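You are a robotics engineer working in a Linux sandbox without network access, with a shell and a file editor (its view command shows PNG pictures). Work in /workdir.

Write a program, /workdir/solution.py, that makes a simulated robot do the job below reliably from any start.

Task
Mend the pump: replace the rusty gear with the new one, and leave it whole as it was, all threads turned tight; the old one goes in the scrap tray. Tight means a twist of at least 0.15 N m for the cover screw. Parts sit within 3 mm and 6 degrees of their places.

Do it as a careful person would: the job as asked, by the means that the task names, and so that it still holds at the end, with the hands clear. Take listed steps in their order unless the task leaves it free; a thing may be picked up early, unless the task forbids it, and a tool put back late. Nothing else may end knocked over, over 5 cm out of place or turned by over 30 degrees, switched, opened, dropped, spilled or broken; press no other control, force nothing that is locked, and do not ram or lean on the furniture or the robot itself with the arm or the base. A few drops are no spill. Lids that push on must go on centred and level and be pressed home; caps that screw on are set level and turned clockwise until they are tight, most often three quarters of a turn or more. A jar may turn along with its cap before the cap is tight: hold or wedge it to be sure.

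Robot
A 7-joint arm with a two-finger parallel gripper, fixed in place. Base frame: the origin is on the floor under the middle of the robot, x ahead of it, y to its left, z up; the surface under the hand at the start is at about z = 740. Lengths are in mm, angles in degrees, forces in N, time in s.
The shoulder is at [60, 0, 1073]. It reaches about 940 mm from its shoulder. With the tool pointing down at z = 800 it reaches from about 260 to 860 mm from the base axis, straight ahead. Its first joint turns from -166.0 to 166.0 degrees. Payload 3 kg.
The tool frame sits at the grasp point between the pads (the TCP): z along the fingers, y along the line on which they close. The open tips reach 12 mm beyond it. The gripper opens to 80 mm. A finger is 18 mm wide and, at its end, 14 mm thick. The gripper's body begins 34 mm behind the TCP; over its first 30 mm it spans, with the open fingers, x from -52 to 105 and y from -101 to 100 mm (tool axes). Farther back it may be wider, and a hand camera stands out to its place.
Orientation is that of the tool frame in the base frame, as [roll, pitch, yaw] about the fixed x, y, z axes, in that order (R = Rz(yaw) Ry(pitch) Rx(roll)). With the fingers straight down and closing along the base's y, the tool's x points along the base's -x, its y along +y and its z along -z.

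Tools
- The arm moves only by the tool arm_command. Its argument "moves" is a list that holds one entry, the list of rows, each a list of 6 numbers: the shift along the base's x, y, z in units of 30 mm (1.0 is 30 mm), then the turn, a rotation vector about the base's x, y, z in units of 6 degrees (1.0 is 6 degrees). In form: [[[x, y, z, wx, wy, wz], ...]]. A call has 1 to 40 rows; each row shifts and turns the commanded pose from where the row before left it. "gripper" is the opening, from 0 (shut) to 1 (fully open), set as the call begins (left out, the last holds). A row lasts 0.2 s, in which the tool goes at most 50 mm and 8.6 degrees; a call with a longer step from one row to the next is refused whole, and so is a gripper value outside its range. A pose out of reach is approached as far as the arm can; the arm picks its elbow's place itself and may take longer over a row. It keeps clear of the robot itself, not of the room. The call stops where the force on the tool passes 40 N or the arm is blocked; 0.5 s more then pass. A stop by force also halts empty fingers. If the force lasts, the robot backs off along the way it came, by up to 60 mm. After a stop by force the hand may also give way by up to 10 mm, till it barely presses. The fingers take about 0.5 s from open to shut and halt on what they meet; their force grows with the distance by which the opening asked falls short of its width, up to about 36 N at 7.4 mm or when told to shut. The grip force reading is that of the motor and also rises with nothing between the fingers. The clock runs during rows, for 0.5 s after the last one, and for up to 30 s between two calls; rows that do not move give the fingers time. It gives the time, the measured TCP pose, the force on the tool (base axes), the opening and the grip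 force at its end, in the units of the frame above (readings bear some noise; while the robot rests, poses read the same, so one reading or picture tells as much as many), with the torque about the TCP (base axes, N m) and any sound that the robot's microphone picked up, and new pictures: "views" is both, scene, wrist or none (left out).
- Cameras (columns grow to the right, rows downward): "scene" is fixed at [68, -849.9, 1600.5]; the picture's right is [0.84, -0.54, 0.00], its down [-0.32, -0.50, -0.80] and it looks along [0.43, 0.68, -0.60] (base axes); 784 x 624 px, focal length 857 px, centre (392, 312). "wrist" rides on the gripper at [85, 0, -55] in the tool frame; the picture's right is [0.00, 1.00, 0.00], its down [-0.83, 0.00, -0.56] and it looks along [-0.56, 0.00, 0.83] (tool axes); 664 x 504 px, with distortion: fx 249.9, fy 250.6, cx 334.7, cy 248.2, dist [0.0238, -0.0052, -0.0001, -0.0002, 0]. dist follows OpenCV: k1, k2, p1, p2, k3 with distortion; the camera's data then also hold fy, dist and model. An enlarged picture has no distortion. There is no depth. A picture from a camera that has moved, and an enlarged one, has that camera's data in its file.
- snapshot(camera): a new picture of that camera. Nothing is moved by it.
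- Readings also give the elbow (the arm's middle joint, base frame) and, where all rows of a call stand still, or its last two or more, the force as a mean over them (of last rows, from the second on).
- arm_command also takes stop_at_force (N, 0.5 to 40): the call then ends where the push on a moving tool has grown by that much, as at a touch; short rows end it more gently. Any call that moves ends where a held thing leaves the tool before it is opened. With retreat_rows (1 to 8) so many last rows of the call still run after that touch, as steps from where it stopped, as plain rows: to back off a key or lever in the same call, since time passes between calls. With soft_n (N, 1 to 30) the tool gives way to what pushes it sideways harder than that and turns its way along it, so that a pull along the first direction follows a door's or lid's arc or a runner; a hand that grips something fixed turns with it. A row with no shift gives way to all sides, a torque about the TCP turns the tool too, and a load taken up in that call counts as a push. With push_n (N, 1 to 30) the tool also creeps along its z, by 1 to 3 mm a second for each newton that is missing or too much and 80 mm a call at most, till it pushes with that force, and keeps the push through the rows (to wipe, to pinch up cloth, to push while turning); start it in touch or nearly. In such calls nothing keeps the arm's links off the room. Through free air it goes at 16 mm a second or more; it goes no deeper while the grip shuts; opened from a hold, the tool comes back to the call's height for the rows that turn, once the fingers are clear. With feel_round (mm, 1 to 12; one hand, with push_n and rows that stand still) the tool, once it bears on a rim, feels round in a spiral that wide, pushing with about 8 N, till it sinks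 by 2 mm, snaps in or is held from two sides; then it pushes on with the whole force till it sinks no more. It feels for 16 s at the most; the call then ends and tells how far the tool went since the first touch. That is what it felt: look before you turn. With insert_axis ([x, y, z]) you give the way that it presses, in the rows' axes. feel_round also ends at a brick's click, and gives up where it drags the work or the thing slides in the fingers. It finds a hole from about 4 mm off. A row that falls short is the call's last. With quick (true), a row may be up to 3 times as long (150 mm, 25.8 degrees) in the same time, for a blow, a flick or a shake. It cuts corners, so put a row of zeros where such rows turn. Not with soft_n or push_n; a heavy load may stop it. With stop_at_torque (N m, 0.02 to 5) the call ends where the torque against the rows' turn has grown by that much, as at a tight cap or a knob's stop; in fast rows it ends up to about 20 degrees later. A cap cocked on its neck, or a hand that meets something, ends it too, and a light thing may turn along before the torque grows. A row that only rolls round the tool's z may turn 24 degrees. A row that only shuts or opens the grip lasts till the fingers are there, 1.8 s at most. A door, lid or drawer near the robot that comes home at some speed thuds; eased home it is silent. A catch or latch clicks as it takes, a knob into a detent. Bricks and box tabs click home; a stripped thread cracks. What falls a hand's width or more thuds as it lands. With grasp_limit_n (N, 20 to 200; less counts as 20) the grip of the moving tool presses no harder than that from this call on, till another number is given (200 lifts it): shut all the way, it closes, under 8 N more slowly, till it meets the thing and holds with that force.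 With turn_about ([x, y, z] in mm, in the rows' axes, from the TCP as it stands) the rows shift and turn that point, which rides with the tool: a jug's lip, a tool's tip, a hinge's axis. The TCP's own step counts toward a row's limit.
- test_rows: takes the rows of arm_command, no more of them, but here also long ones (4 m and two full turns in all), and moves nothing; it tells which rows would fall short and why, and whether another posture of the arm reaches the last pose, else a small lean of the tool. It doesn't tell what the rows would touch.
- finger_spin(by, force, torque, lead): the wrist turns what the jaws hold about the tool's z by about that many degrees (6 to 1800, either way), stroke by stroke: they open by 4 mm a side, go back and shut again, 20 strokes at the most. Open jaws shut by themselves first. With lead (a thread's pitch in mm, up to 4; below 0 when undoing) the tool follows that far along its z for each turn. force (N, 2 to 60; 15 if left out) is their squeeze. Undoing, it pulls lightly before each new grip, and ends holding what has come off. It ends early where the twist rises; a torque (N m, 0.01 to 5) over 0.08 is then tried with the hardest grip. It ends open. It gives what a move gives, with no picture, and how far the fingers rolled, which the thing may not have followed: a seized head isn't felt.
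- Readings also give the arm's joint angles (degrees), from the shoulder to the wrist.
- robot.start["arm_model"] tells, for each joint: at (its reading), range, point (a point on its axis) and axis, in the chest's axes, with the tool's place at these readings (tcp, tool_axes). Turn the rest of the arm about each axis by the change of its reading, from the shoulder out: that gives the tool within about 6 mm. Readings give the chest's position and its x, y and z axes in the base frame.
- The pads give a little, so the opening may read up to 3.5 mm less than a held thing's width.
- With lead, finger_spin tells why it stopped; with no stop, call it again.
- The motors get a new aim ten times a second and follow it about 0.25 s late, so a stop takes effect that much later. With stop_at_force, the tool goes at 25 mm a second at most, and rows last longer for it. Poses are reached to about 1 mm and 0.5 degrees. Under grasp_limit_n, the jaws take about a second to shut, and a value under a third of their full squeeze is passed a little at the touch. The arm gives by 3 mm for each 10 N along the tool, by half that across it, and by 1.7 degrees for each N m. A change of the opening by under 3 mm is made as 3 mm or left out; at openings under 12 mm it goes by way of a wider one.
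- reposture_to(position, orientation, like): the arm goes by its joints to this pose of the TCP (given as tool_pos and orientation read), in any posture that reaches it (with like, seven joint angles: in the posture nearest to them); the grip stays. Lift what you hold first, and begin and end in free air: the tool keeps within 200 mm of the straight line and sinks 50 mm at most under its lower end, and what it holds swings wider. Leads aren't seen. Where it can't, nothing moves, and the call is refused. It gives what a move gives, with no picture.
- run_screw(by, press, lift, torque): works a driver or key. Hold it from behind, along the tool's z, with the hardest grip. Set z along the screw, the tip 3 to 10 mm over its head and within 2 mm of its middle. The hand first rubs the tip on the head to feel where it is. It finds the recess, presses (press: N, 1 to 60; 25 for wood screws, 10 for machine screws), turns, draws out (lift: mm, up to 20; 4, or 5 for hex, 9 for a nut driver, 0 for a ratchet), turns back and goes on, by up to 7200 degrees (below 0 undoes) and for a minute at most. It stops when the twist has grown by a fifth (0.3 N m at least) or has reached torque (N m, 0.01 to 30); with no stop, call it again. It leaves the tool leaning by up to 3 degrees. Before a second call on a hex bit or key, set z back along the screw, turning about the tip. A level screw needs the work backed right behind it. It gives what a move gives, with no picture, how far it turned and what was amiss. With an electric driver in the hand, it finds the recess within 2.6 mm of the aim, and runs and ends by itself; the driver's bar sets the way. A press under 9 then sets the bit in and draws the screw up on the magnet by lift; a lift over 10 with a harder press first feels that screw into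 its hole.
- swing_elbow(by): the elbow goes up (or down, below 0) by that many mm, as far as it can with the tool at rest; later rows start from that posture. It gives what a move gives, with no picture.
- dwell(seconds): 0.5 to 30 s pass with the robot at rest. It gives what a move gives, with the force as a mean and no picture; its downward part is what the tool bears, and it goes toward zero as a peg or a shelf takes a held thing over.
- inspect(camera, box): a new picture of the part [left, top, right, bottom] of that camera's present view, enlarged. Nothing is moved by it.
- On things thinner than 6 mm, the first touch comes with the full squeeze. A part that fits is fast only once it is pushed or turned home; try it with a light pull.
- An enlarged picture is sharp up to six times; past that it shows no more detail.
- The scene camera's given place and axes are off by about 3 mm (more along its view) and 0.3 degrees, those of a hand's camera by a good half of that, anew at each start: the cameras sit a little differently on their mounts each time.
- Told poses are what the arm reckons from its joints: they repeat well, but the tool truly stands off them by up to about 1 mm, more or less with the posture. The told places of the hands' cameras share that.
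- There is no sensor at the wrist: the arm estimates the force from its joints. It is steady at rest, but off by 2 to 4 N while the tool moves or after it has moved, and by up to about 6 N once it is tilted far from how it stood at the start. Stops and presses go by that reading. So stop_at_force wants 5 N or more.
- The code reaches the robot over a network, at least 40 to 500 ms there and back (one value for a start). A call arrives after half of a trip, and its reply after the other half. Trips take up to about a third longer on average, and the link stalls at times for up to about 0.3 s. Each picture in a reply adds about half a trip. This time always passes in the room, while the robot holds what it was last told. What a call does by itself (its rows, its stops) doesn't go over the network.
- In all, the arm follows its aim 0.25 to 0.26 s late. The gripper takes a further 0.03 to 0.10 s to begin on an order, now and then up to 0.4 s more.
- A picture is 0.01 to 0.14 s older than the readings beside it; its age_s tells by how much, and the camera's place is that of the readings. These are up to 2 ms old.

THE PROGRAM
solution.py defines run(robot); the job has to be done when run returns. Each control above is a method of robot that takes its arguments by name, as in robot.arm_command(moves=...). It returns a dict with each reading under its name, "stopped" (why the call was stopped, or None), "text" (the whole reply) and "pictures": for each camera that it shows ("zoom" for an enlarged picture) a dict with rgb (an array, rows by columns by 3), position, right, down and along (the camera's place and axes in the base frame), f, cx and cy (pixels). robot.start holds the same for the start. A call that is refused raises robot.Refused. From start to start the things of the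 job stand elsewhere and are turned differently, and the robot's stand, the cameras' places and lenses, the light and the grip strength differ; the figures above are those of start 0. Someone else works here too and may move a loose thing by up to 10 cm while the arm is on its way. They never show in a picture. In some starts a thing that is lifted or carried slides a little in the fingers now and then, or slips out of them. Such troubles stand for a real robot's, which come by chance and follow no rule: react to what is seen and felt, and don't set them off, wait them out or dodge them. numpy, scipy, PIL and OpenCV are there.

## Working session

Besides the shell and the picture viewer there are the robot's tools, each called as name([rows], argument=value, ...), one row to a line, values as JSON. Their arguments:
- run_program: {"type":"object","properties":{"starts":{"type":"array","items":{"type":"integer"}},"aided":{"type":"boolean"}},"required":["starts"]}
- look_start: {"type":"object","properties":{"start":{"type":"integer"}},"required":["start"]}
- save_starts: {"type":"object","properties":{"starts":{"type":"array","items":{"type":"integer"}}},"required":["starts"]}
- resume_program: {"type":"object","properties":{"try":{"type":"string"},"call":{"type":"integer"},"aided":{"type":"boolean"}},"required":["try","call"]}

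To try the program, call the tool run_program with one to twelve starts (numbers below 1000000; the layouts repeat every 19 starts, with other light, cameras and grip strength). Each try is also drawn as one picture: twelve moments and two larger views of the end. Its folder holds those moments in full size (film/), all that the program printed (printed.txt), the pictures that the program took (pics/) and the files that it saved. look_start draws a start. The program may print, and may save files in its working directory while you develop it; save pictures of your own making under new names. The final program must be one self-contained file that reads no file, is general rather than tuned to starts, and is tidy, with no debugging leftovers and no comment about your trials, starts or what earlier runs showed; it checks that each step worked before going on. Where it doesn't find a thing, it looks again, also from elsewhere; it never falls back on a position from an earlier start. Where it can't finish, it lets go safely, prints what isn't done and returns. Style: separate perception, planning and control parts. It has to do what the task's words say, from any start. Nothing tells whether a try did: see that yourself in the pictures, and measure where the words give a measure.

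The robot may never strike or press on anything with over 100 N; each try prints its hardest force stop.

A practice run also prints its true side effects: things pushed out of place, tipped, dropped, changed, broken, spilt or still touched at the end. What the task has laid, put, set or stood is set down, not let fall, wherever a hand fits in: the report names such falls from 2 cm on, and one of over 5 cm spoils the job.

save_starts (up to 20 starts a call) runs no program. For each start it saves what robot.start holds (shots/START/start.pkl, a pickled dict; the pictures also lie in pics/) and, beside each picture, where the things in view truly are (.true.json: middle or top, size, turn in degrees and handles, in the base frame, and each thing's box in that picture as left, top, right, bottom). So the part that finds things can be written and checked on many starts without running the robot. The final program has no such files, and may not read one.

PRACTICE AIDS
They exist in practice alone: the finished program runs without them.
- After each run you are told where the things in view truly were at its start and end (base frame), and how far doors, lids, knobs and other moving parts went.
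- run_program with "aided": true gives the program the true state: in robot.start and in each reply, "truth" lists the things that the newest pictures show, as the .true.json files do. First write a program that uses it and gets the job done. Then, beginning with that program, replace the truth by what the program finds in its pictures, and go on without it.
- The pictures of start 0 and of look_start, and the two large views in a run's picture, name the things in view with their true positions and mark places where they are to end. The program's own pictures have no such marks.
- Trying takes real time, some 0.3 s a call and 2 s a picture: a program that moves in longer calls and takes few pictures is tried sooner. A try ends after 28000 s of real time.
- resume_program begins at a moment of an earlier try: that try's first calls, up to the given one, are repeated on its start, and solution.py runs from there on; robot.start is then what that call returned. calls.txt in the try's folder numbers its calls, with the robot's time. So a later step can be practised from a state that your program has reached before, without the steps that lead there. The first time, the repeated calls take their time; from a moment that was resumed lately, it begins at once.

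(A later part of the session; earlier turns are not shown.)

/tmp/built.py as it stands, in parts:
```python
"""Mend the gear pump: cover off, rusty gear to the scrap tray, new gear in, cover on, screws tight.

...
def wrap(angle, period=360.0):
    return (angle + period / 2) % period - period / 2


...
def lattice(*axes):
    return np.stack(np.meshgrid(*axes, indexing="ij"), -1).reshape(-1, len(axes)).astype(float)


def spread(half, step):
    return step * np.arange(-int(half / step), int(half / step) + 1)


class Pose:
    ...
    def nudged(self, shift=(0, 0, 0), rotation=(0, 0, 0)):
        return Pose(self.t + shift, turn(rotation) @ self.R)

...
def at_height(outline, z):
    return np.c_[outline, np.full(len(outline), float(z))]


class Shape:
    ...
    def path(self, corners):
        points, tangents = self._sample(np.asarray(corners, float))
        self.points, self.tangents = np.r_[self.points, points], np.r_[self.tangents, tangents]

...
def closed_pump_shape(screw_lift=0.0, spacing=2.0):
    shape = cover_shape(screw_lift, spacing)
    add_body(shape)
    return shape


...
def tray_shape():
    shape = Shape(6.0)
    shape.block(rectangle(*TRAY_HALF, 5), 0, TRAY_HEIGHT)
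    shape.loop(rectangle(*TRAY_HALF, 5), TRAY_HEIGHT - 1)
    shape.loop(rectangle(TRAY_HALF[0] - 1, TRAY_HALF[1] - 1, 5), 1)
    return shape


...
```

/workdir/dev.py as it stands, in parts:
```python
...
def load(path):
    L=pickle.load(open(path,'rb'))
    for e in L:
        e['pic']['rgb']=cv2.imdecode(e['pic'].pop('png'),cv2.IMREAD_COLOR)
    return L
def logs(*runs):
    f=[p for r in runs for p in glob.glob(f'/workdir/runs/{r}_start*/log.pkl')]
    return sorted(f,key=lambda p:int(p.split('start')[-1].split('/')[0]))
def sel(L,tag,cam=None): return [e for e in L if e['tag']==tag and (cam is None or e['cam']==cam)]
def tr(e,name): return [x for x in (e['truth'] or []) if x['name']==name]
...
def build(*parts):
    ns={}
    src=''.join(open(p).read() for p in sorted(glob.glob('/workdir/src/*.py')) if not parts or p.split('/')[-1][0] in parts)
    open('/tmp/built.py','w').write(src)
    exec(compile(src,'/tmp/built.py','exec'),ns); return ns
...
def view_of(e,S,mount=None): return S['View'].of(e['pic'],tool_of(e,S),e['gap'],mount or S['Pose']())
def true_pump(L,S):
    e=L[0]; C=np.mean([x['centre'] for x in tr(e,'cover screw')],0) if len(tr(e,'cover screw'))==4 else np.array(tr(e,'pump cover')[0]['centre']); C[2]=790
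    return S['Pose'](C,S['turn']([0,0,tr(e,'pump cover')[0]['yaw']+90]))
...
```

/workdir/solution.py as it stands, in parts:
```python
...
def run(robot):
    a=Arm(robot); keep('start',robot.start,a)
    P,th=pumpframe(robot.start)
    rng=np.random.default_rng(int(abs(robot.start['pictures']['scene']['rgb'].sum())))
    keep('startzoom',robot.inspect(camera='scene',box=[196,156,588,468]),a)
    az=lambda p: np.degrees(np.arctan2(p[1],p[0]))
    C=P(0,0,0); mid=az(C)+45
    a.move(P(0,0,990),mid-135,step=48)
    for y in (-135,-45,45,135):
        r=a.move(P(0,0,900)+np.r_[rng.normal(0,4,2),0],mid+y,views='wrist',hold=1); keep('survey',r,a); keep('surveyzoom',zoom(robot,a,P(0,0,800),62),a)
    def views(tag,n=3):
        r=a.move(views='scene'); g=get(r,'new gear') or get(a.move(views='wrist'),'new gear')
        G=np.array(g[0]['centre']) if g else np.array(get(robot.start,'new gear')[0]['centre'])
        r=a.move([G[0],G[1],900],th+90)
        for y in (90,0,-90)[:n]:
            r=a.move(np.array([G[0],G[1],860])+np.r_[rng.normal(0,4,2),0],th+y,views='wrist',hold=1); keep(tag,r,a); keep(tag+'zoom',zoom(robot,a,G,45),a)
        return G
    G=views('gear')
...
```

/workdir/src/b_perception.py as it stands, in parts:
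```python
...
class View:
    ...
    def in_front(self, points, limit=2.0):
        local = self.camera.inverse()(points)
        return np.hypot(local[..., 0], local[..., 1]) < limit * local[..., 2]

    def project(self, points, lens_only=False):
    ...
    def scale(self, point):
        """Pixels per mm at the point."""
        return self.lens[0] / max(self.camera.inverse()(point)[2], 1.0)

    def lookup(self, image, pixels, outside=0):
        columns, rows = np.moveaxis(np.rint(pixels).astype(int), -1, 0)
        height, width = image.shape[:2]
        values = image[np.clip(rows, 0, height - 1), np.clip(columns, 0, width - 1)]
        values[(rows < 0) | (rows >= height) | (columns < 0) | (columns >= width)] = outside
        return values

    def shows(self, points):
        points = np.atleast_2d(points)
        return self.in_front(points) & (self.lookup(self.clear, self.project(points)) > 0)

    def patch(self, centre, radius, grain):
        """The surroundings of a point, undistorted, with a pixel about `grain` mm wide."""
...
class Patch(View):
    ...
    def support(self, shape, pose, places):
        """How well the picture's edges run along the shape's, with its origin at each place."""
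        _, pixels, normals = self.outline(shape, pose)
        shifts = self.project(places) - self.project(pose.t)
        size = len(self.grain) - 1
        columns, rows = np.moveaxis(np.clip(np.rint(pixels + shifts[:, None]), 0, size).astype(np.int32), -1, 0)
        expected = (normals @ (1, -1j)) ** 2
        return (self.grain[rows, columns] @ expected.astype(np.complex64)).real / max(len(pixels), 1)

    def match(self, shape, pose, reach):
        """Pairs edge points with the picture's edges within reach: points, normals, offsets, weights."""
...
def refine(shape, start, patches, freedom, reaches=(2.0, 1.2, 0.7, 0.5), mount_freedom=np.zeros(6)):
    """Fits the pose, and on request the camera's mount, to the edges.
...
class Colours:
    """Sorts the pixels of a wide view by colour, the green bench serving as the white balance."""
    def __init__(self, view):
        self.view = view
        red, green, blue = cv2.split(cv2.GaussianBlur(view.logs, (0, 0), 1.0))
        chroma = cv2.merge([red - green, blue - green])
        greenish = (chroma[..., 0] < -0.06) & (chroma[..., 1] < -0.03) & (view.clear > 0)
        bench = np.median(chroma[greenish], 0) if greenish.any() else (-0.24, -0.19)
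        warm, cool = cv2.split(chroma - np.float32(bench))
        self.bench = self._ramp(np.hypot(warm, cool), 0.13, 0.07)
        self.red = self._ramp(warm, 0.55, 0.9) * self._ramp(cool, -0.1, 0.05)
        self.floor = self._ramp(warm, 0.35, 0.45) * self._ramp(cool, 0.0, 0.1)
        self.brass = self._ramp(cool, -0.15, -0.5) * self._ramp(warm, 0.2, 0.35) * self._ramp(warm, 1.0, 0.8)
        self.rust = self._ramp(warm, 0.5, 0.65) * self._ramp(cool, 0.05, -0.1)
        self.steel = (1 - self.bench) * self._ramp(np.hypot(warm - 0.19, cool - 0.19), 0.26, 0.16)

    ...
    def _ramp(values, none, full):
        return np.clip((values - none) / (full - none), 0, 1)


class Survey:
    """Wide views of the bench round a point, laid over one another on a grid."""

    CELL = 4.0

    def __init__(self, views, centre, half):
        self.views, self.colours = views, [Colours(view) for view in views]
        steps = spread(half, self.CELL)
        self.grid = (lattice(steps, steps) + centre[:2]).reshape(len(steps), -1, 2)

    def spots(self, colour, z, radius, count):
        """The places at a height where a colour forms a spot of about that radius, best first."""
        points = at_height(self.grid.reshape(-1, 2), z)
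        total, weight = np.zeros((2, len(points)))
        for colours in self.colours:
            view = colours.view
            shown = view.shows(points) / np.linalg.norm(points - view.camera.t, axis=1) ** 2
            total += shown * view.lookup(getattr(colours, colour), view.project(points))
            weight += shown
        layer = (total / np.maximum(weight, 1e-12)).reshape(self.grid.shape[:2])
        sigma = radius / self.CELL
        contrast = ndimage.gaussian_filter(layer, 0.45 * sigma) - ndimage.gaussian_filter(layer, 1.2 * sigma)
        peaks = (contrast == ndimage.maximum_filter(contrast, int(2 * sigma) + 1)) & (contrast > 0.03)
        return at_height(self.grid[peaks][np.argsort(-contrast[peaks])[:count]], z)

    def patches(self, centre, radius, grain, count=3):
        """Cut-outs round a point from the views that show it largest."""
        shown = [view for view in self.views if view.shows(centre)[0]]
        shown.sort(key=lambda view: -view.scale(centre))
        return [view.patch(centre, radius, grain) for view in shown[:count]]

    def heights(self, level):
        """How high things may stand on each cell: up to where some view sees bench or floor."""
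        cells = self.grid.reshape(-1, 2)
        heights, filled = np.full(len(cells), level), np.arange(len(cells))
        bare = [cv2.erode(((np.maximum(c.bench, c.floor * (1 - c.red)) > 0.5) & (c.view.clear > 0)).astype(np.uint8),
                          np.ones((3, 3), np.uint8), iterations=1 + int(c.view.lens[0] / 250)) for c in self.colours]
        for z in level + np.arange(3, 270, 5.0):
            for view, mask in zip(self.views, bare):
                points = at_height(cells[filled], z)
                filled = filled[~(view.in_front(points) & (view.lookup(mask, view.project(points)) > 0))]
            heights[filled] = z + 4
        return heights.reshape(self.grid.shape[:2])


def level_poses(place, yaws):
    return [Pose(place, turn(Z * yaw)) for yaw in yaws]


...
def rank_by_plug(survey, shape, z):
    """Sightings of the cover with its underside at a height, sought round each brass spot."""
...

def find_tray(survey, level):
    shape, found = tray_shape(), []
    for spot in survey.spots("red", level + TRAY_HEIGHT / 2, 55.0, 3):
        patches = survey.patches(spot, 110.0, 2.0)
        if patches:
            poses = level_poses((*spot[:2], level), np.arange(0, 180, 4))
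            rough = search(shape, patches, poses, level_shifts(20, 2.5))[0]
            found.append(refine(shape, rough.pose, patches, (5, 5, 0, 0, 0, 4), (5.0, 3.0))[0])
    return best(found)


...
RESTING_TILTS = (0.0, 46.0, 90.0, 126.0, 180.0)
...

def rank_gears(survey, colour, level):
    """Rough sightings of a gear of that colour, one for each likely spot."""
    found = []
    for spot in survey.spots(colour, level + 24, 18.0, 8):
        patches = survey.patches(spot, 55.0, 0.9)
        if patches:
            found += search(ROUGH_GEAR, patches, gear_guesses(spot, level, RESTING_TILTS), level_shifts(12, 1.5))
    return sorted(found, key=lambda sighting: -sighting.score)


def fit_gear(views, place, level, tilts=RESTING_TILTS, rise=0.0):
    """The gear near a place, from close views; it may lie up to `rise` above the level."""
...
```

View /tmp/m0.png

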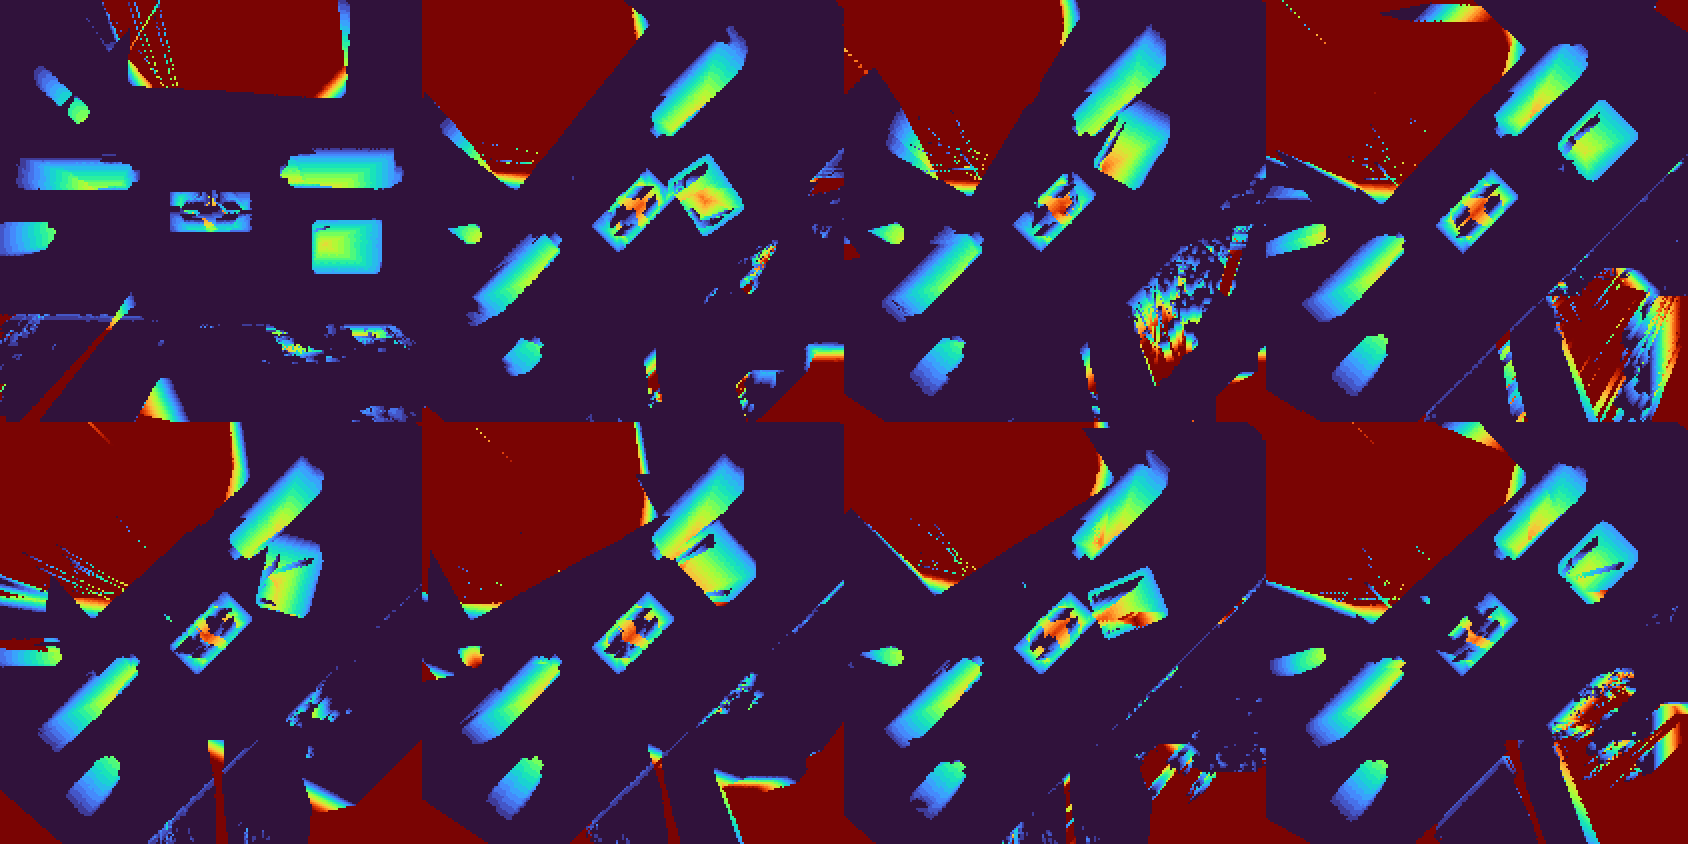

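```bash
cd /workdir; python3 - <<'EOF'
p='src/b_perception.py'; s=open(p).read()
s=s.replace("        self.floor = self._ramp(warm, 0.35, 0.45) * self._ramp(cool, 0.0, 0.1)\n","")
s=s.replace('''        expected = (normals @ (1, -1j)) ** 2
        return (self.grain[rows, columns] @ expected.astype(np.complex64)).real / max(len(pixels), 1)
''','''        expected = (normals @ (1, -1j)) ** 2
        expected -= expected.mean()  # plain stripes must not pass for a shape
        return (self.grain[rows, columns] @ expected.astype(np.complex64)).real / len(pixels)
''')
old=s[s.index("class Survey:"):s.index("def level_poses")]
new='''class Survey:
    """Wide views of the bench round a point, laid over one another on a grid."""

    CELL = 4.0

    def __init__(self, views, centre, half, level):
        self.views, self.colours, self.level = views, [Colours(view) for view in views], level
        steps = spread(half, self.CELL)
        self.grid = (lattice(steps, steps) + centre[:2]).reshape(len(steps), -1, 2)
        green = cv2.erode((self.layer("bench", level) > 0.6).astype(np.uint8), np.ones((7, 7), np.uint8))
        self.on_bench = np.zeros_like(green)
        if green.any():
            cv2.fillConvexPoly(self.on_bench, cv2.convexHull(cv2.findNonZero(green)), 1)

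    def layer(self, colour, z):
        """The share of a colour on the grid at a height; the nearer views count more."""
        points = at_height(self.grid.reshape(-1, 2), z)
        total, weight = np.zeros((2, len(points)))
        for colours in self.colours:
            view = colours.view
            shown = view.shows(points) / np.linalg.norm(points - view.camera.t, axis=1) ** 2
            total += shown * view.lookup(getattr(colours, colour), view.project(points))
            weight += shown
        return (total / np.maximum(weight, 1e-12)).reshape(self.grid.shape[:2])

    def spots(self, colour, z, radius, count):
        """The places at a height where a colour forms a spot of about that radius, best first."""
        layer, sigma = self.layer(colour, z), radius / self.CELL
        disc = cv2.getStructuringElement(cv2.MORPH_ELLIPSE, (2 * int(1.5 * sigma) + 1,) * 2)
        contrast = ndimage.gaussian_filter(cv2.morphologyEx(layer, cv2.MORPH_TOPHAT, disc), 0.5 * sigma)
        contrast -= ndimage.gaussian_filter(contrast, 1.2 * sigma)
        peaks = (contrast == ndimage.maximum_filter(contrast, int(2 * sigma) + 1)) & (contrast > 0.02)
        peaks &= self.on_bench > 0
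        return at_height(self.grid[peaks][np.argsort(-contrast[peaks])[:count]], z)

    def patches(self, centre, radius, grain, count=3):
        """Cut-outs round a point from the views that show it largest."""
        shown = [view for view in self.views if view.shows(centre)[0]]
        shown.sort(key=lambda view: -view.scale(centre))
        return [view.patch(centre, radius, grain) for view in shown[:count]]

    def heights(self):
        """How high things may stand on each cell: up to where some view sees the bench through."""
        cells = self.grid.reshape(-1, 2)
        heights, filled = np.full(len(cells), self.level), np.flatnonzero(self.on_bench)
        bare = [cv2.erode((colours.bench * colours.view.clear > 0.5).astype(np.uint8), np.ones((3, 3), np.uint8),
                          iterations=1 + int(colours.view.lens[0] / 250)) for colours in self.colours]
        for z in self.level + np.arange(3, 270, 5.0):
            for view, mask in zip(self.views, bare):
                points = at_height(cells[filled], z)
                filled = filled[~(view.in_front(points) & (view.lookup(mask, view.project(points)) > 0))]
            heights[filled] = z + 4
        return heights.reshape(self.on_bench.shape)


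'''
s=s.replace(old,new)
s=s.replace("def find_tray(survey, level):\n    shape, found = tray_shape(), []","def find_tray(survey):\n    shape, level, found = tray_shape(), survey.level, []")
s=s.replace('''def rank_gears(survey, colour, level):
    """Rough sightings of a gear of that colour, one for each likely spot."""
    found = []''','''def rank_gears(survey, colour):
    """Rough sightings of a gear of that colour, one for each likely spot."""
    level, found = survey.level, []''')
open(p,'w').write(s)
EOF
cat > /tmp/t3.py <<'EOF'
import sys,time; sys.path.insert(0,'/workdir')
from dev import *
S=build('a','b'); globals().update(S); np.set_printoptions(precision=1,suppress=True,linewidth=170)
shape=closed_pump_shape(); rough=closed_pump_shape(spacing=3.0); ims=[]
for f in logs('016','017')[int(sys.argv[1])::2]:
    L=load(f); T=true_pump(L,S); t0=time.time()
    sv=Survey([view_of(e,S) for e in sel(L,'start','scene')],np.zeros(2),900,740.)
    r=rank_by_plug(sv,rough,790)
    print(f[-10:-8],'pump',(r[0].pose.t-T.t)[:2],[round(x.score,2) for x in r[:2]],end=' | ')
    P=[view_of(e,S).patch(T([0,0,20]),75,0.25) for e in sel(L,'surveyzoom')]
    s,m=refine(shape,r[0].pose.nudged(T.t-r[0].pose.t),P,(5,5,0.5,.5,.5,3),(5,3,2,1.2,0.7,0.5,0.5),(1.5,1.5,1.5,.15,.15,.15))
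    t0=time.time()
    sv=Survey([view_of(e,S,m) for e in sel(L,'survey')+sel(L,'start','wrist')]+[view_of(e,S) for e in sel(L,'start','scene')],T.t,420,740.)
    g=rank_gears(sv,'steel'); G=tr(L[0],'new gear')[0]
    sp=sv.spots('steel',764,18,8); d=np.linalg.norm(sp[:,:2]-G['centre'][:2],axis=1)
    print('spot',d.argmin(),round(d.min()),'rank',np.argmin([np.linalg.norm(x.pose.t-G['centre']) for x in g]),[round(x.score,2) for x in g[:3]],end=' | ')
    t=find_tray(sv); Y_=tr(L[0],'pump scrap')[0]
    print('tray',(t.pose.t-Y_['top'])[:2],round(t.score,2),end=' | ')
    for tag,tilts in (('gearzoom',RESTING_TILTS),('lyingzoom',RESTING_TILTS)):
        E=sel(L,tag); G=tr(sel(L,tag[:-4])[-1],'new gear')[0]; t0=time.time()
        g=fit_gear([view_of(e,S,m) for e in E],np.array(G['centre'])+[5,-4,0],740.)
        print(g.pose([0,0,2])-G['centre'],round(g.pose.tilt),G['tilt'],round(g.score,2),round(wrap(g.pose.yaw-G['yaw'],30)) if G['tilt']==0 else '',end=' ')
    print(round(time.time()-t0,1))
EOF
export OMP_NUM_THREADS=1 OPENBLAS_NUM_THREADS=1; python3 /tmp/t3.py 0 > /tmp/o0 2>&1 & sleep 1; python3 /tmp/t3.py 1 > /tmp/o1 2>&1; wait; cat /tmp/o0 /tmp/o1
```

```text
38 pump [1.3 4.5] [0.74, 0.16] | spot 0 5 rank 0 [0.3, 0.21, 0.2] | tray [-0.5  2.4] 0.76 | [-0.9  1.  -0.8] 0 0 0.52 0 [-1.2  0.8  0. ] 90 90 0.57  1.7
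40 pump [1.4 6.9] [0.73, 0.23] | spot 0 3 rank 0 [0.23, 0.13, 0.12] | tray [ 0.9 -0.3] 0.63 | [ 0.1 -1.4 -0.3] 0 0 0.51 0 [ 0.4 -1.4  0.1] 126 126 0.54  1.8
42 pump [1.5 2.9] [0.72, 0.17] | spot 0 2 rank 0 [0.33, 0.15, 0.13] | tray [ 2.7 -0.4] 0.74 | [ 1.7 -0.4 -0.5] 0 0 0.53 1 [1.7 0.2 0.8] 90 90 0.6  1.7
44 pump [-2.3  2.2] [0.78, 0.25] | spot 0 7 rank 0 [0.31, 0.16, 0.12] | tray [-1.5 -0.9] 0.67 | [ 0.  -1.  -0.5] 0 0 0.53 0 [ 0.1 -0.6  0.5] 127 126 0.49  1.6
46 pump [-1.  -3.5] [0.74, 0.21] | spot 0 3 rank 2 [0.23, 0.23, 0.22] | tray [-1.5 -1.4] 0.86 | [-0.3 -1.3 -0.7] 0 0 0.51 0 [ 0.2  1.  -0.3] 46 46 0.18  1.6
48 pump [-0.6 -1.2] [0.78, 0.21] | spot 0 7 rank 0 [0.28, 0.18, 0.14] | tray [ 0.2 -1.4] 0.68 | [-0.6  0.3 -0.3] 0 0 0.52 0 [-0.7  0.1  0.4] 126 126 0.5  1.8
50 pump [-1. -0.] [0.76, 0.26] | spot 0 2 rank 0 [0.25, 0.17, 0.15] | tray [-0.1  0.6] 0.76 | [-0.7  0.5 -0.4] 0 0 0.5 0 [-1.2 -0.1  0.4] 90 90 0.6  1.6
52 pump [-4.4 -4.3] [0.78, 0.24] | spot 0 5 rank 0 [0.24, 0.17, 0.13] | tray [-3.4  0.1] 0.66 | [-1.6  1.1 -0.4] 0 0 0.51 0 [-1.2  1.2 -0.2] 45 46 0.48  1.8
54 pump [-2.3  6.5] [0.8, 0.25] | spot 0 8 rank 0 [0.25, 0.12, 0.11] | tray [-0.2 -0.5] 0.69 | [-0.1 -0.2 -0.4] 0 0 0.52 0 [-1.  -0.2  0.1] 127 126 0.37  1.7
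56 pump [2.5 8.7] [0.83, 0.24] | spot 1 4 rank 0 [0.33, 0.15, 0.12] | tray [1.7 4. ] 0.84 | [ 0.7  0.3 -0.2] 0 0 0.52 0 [0.4 0.3 0.7] 90 90 0.48  1.8
39 pump [ 2.3 -1.9] [0.79, 0.25] | spot 0 6 rank 0 [0.34, 0.17, 0.11] | tray [-2.3 -0.8] 0.67 | [-1.7  0.  -0.3] 0 0 0.53 0 [-1.4 -0.4  0.2] 45 46 0.5  1.7
41 pump [-2.5 10.4] [0.81, 0.21] | spot 0 3 rank 0 [0.24, 0.23, 0.22] | tray [ 1.4 -0.1] 0.76 | [-0.6  0.6 -0.7] 0 0 0.51 0 [-0.4  1.  -0.4] 90 90 0.61  1.9
43 pump [3.7 2. ] [0.79, 0.25] | spot 0 6 rank 1 [0.21, 0.17, 0.14] | tray [-1.2 -1.2] 0.72 | [ 0.7 -0.8 -0.3] 0 0 0.48 1 [ 1.1 -1.3  0.1] 45 46 0.51  1.7
45 pump [-1.5  1.8] [0.8, 0.19] | spot 0 6 rank 0 [0.22, 0.13, 0.11] | tray [-2.2  0. ] 0.79 | [-0.8  1.3 -0.5] 0 0 0.51 0 [-1.4  1.2 -0. ] 45 46 0.52  1.7
47 pump [1.  5.2] [0.81, 0.21] | spot 0 7 rank 2 [0.25, 0.16, 0.14] | tray [-0.3  1. ] 0.67 | [-0.7  0.1 -0.2] 0 0 0.51 0 [-0.6  0.2  0.7] 90 90 0.62  1.5
49 pump [-0.8 -1.9] [0.75, 0.18] | spot 0 7 rank 0 [0.27, 0.15, 0.15] | tray [ 1.8 -0.2] 0.77 | [ 1.3  0.6 -0.6] 0 0 0.52 0 [ 4.5  3.3 -2.5] 133 46 0.43  1.6
51 pump [0.4 2.4] [0.83, 0.17] | spot 0 6 rank 0 [0.26, 0.24, 0.16] | tray [-1.4 -1.3] 0.73 | [ 0.7 -1.  -0.3] 0 0 0.53 0 [-0.3 -1.1 -0.3] 91 90 0.44  1.4
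53 pump [-3.1  1. ] [0.74, 0.17] | spot 0 9 rank 0 [0.24, 0.16, 0.15] | tray [380. 176.] 0.47 | [ 1.3  0.2 -0.2] 0 0 0.51 0 [1.1 1.1 0.7] 90 90 0.6  1.8
55 pump [-5.6  4.4] [0.7, 0.16] | spot 0 3 rank 0 [0.18, 0.13, 0.13] | tray [-4.8  1.6] 0.7 | [ 2.1  0.2 -0.4] 0 0 0.54 1 [ 1.4  1.3 -0.1] 125 126 0.3  1.8
```

```bash
cd /workdir; ls; ls src; cat src/a_geometry.py
```

```text
base.py
dev.py
mont.py
pics
runs
shots
solution.py
src
start0
a_geometry.py
b_perception.py
"""Mend the gear pump: cover off, rusty gear to the scrap tray, new gear in, cover on, screws tight.

Lengths are in mm, angles in degrees and forces in N; places are in the robot's base frame.
"""
import itertools
from collections import namedtuple

import cv2
import numpy as np
from scipy import ndimage
from scipy.optimize import least_squares
from scipy.spatial.transform import Rotation

# ======================================================================================
# Geometry and the shapes of the parts
# ======================================================================================

X, Y, Z = np.eye(3)


def wrap(angle, period=360.0):
    return (angle + period / 2) % period - period / 2


def unit(vectors):
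    return vectors / np.maximum(np.linalg.norm(vectors, axis=-1, keepdims=True), 1e-9)


def turn(rotation_vector):
    return Rotation.from_rotvec(rotation_vector, degrees=True).as_matrix()


def turn_vector(matrix):
    return Rotation.from_matrix(matrix).as_rotvec(degrees=True)


def bearing(vector):
    return float(np.degrees(np.arctan2(vector[1], vector[0])))


def level_distance(a, b):
    return float(np.hypot(a[0] - b[0], a[1] - b[1]))


def lattice(*axes):
    return np.stack(np.meshgrid(*axes, indexing="ij"), -1).reshape(-1, len(axes)).astype(float)


def spread(half, step):
    return step * np.arange(-int(half / step), int(half / step) + 1)


class Pose:
    """A rigid placement; calling it maps points from its own frame to the outer one."""

    def __init__(self, t=(0, 0, 0), R=np.eye(3)):
        self.t, self.R = np.array(t, float), R

    def __call__(self, points):
        return np.asarray(points, float) @ self.R.T + self.t

    def __mul__(self, inner):
        return Pose(self(inner.t), self.R @ inner.R)

    def inverse(self):
        return Pose(-self.t @ self.R, self.R.T)

    def nudged(self, shift=(0, 0, 0), rotation=(0, 0, 0)):
        return Pose(self.t + shift, turn(rotation) @ self.R)

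    @property
    def axis(self):
        return self.R[:, 2]

    @property
    def tilt(self):
        return float(np.degrees(np.arccos(np.clip(self.R[2, 2], -1, 1))))

    @property
    def yaw(self):
        """The turn about the vertical, tilt apart."""
        return bearing((self.R[0, 0] + self.R[1, 1], self.R[1, 0] - self.R[0, 1]))


def circle(radius, centre=(0, 0), corners=24):
    angles = np.linspace(0, 2 * np.pi, corners, endpoint=False)
    return np.add(centre, radius * np.c_[np.cos(angles), np.sin(angles)])


def rectangle(half_x, half_y, cut=0.0):
    """An anticlockwise outline, its corners cut off by the given amount."""
    quarter = np.array([(half_x, half_y - cut), (half_x - cut, half_y)][:2 if cut else 1])
    half = np.r_[quarter, quarter[::-1] * (-1, 1)]
    return np.r_[half, -half]


def at_height(outline, z):
    return np.c_[outline, np.full(len(outline), float(z))]


class Shape:
    """A part as convex upright blocks, which hide things, and the edges that a picture shows."""

    SKIN = 0.3

    def __init__(self, spacing):
        self.spacing = spacing
        self.blocks, self.corners, self.rods = [], [], []
        self.points, self.tangents = np.zeros((0, 3)), np.zeros((0, 3))

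    def block(self, outline, low, high):
        sides = unit(np.roll(outline, -1, 0) - outline)
        normals = np.r_[at_height(sides[:, ::-1] * (1, -1), 0), [Z, -Z]]
        limits = np.r_[(normals[:-2, :2] * outline).sum(1), high, -low]
        self.blocks.append((normals, limits - self.SKIN))
        self.corners.append(np.r_[at_height(outline, low), at_height(outline, high)])

    def path(self, corners):
        points, tangents = self._sample(np.asarray(corners, float))
        self.points, self.tangents = np.r_[self.points, points], np.r_[self.tangents, tangents]

    def loop(self, outline, z):
        self.path(at_height(np.r_[outline, outline[:1]], z))

    def rod(self, centre, radius, low, high, bevel=0.0):
        self.block(circle(radius, centre), low, high - bevel)
        self.loop(circle(radius - bevel / 2, centre, 48), high - bevel / 2)
        self.rods.append((np.array(centre, float), radius, low, high - bevel))

    def _sample(self, corners):
        steps = np.diff(corners, axis=0)
        along = np.r_[0, np.cumsum(np.linalg.norm(steps, axis=1))]
        count = max(1, round(along[-1] / self.spacing))
        marks = (np.arange(count) + 0.5) * along[-1] / count
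        piece = np.searchsorted(along, marks) - 1
        tangents = unit(steps)[piece]
        return corners[piece] + tangents * (marks - along[piece])[:, None], tangents

    def edges(self, eye):
        """The edge points that can be seen from the eye, and their directions."""
        found = [(self.points, self.tangents)]
        for centre, radius, low, high in self.rods:
            towards = eye[:2] - centre
            share = radius / np.linalg.norm(towards)
            for side in (1, -1) if share < 0.9 else ():
                across = side * np.sqrt(1 - share ** 2) * towards[::-1] * (-1, 1)
                limb = centre + share * (share * towards + across)
                found.append(self._sample(np.array([[*limb, low], [*limb, high]])))
        points, tangents = (np.concatenate(part) for part in zip(*found))
        seen = np.ones(len(points), bool)
        for normals, limits in self.blocks:
            slope = (eye - points) @ normals.T + 1e-9
            crossing = (limits - points @ normals.T) / slope
            enter = np.where(slope < 0, crossing, 0).max(1)
            seen &= enter >= np.where(slope > 0, crossing, 1).min(1)
        return points[seen], tangents[seen]

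    def bulk(self):
        """Points over the surface, for clearances."""
        return np.concatenate([fill(corners) for corners in self.corners])


def fill(corners, step=6.0):
    """Points that fill a convex block, given as a lower outline followed by an upper one."""
    lower, upper = np.split(np.asarray(corners, float), 2)
    points = []
    for share in np.linspace(0, 1, 2 + int(np.linalg.norm(upper - lower, axis=1).max() / step)):
        layer = lower + share * (upper - lower)
        middle = layer.mean(0)
        rings = 1 + int(np.linalg.norm(layer - middle, axis=1).max() / step) if share in (0, 1) else 1
        for a, b in zip(layer, np.roll(layer, -1, 0)):
            side = np.linspace(a, b, 1 + int(np.linalg.norm(b - a) / step), endpoint=False)
            points += [middle + (side - middle) * (1 - k / rings) for k in range(rings)]
    points = np.concatenate(points)
    return points[np.unique(np.round(points / (step / 2)), axis=0, return_index=True)[1]]


# The pump's and the cover's frames coincide when the cover is on: the origin is the middle of the
# joint face and y points to the drive shaft. A gear's origin is the middle of its teeth.
TABLE_Z = 740.0
BODY_HEIGHT = 50.0
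COVER_OUTLINE, COVER_WIDTH, COVER_HEIGHT = rectangle(29, 50, 5), 58.0, 20.0
SHAFT, IDLER, SHAFT_HEIGHT = np.array([0.0, 15.0]), np.array([0.0, -15.0]), 42.0
SCREWS = np.array([(-19.0, -39.0), (19.0, -39.0), (19.0, 39.0), (-19.0, 39.0)])
HEAD_RADIUS, HEAD_HEIGHT, SCREW_PITCH, SCREW_TRAVEL = 6.5, 8.0, 1.25, 5.0
GEAR_RADIUS, GEAR_ROOT, GEAR_FACE, TOOTH_PITCH = 17.3, 11.5, 10.0, 30.0
STUB_RADIUS, GEAR_FOOT, GEAR_TOP = 6.0, 22.0, 26.0
TRAY_HALF, TRAY_HEIGHT, TRAY_FLOOR = (65.0, 50.0), 25.0, 4.0
TOOTH = np.array([(11.4, -1.35), (14.3, -1.55), (17.3, -0.45), (17.3, 0.45), (14.3, 1.55), (11.4, 1.35)])
TEETH = [TOOTH @ turn(Z * TOOTH_PITCH * k)[:2, :2].T for k in range(12)]


def add_cover(shape, screw_lift):
    shape.block(COVER_OUTLINE, 0, COVER_HEIGHT)
    shape.loop(rectangle(28.85, 49.85, 5), COVER_HEIGHT - 0.15)
    shape.loop(circle(7.4, IDLER, 48), COVER_HEIGHT + 0.5)
    shape.loop(circle(7.3, SHAFT, 48), COVER_HEIGHT)
    for place in SCREWS:
        add_head(shape, place, COVER_HEIGHT + screw_lift)


def add_head(shape, place, low):
    shape.rod(place, HEAD_RADIUS, low, low + HEAD_HEIGHT, 0.6)
    shape.loop(circle(HEAD_RADIUS, place, 48), low + 0.2)


def add_body(shape):
    plate_top = 10 - BODY_HEIGHT
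    shape.block(rectangle(40, 80), -BODY_HEIGHT, plate_top)
    shape.loop(rectangle(40, 80), plate_top)
    shape.block(COVER_OUTLINE, plate_top, 0)
    shape.block(rectangle(51, 9), -19, -1)
    shape.rod(SHAFT, STUB_RADIUS, 0, SHAFT_HEIGHT, 1.2)
    for place in lattice((-24, 24), (-68, 68)):
        shape.block(circle(7, place, 8), plate_top, plate_top + 7)


def cover_shape(screw_lift, spacing=2.0):
    shape = Shape(spacing)
    add_cover(shape, screw_lift)
    return shape


def closed_pump_shape(screw_lift=0.0, spacing=2.0):
    shape = cover_shape(screw_lift, spacing)
    add_body(shape)
    return shape


def open_pump_shape():
    shape = Shape(2.0)
    add_body(shape)
    shape.loop(COVER_OUTLINE, 0)
    for place in SCREWS:
        shape.loop(circle(4.5, place, 48), -0.3)
    return shape


def gear_shape(spacing=1.5, top=GEAR_TOP):
    shape = Shape(spacing)
    shape.block(circle(GEAR_ROOT), -GEAR_FACE, GEAR_FACE)
    for tooth in TEETH:
        shape.block(tooth, -GEAR_FACE, GEAR_FACE)
        tip = tooth[2:4].mean(0)
        shape.path([[*tip, -GEAR_FACE], [*tip, GEAR_FACE]])
    for z in (-GEAR_FACE, GEAR_FACE):
        shape.loop(np.concatenate(TEETH), z)
    shape.rod((0, 0), STUB_RADIUS, -GEAR_FOOT + 1.2, top, 1.2)
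    shape.loop(circle(STUB_RADIUS - 0.6, corners=48), -GEAR_FOOT + 0.6)
    return shape


def tray_shape():
    shape = Shape(6.0)
    shape.block(rectangle(*TRAY_HALF, 5), 0, TRAY_HEIGHT)
    shape.loop(rectangle(*TRAY_HALF, 5), TRAY_HEIGHT - 1)
    shape.loop(rectangle(TRAY_HALF[0] - 1, TRAY_HALF[1] - 1, 5), 1)
    return shape


def hand_blocks(gap):
    """The hand's convex pieces in the tool frame: body, camera, plug and fingers."""
    def layer(x, y, z):
        return [(x[0], y[0], z), (x[1], y[0], z), (x[1], y[1], z), (x[0], y[1], z)]

    blocks = [layer((-19, 19), (-101, 101), -34) + layer((-33, 33), (-103, 103), -100),
              layer((76, 106), (-15, 15), -47) + layer((40, 106), (-15, 15), -100),
              layer((-52, -20), (-25, 25), -56) + layer((-56, -20), (-25, 25), -100)]
    for side in (1, -1):
        def span(inner, outer):
            return side * (gap / 2 + inner), side * (gap / 2 + outer)
        blocks += [layer((-9, 9), span(0, 14), 12) + layer((-9, 9), span(0, 16), -10),
                   layer((-9, 9), span(3, 16), -5) + layer((-11, 11), span(15, 29), -34)]
    return np.array(blocks, float)


def hand_bulk(gap):
    return np.concatenate([fill(block) for block in hand_blocks(gap)])
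```

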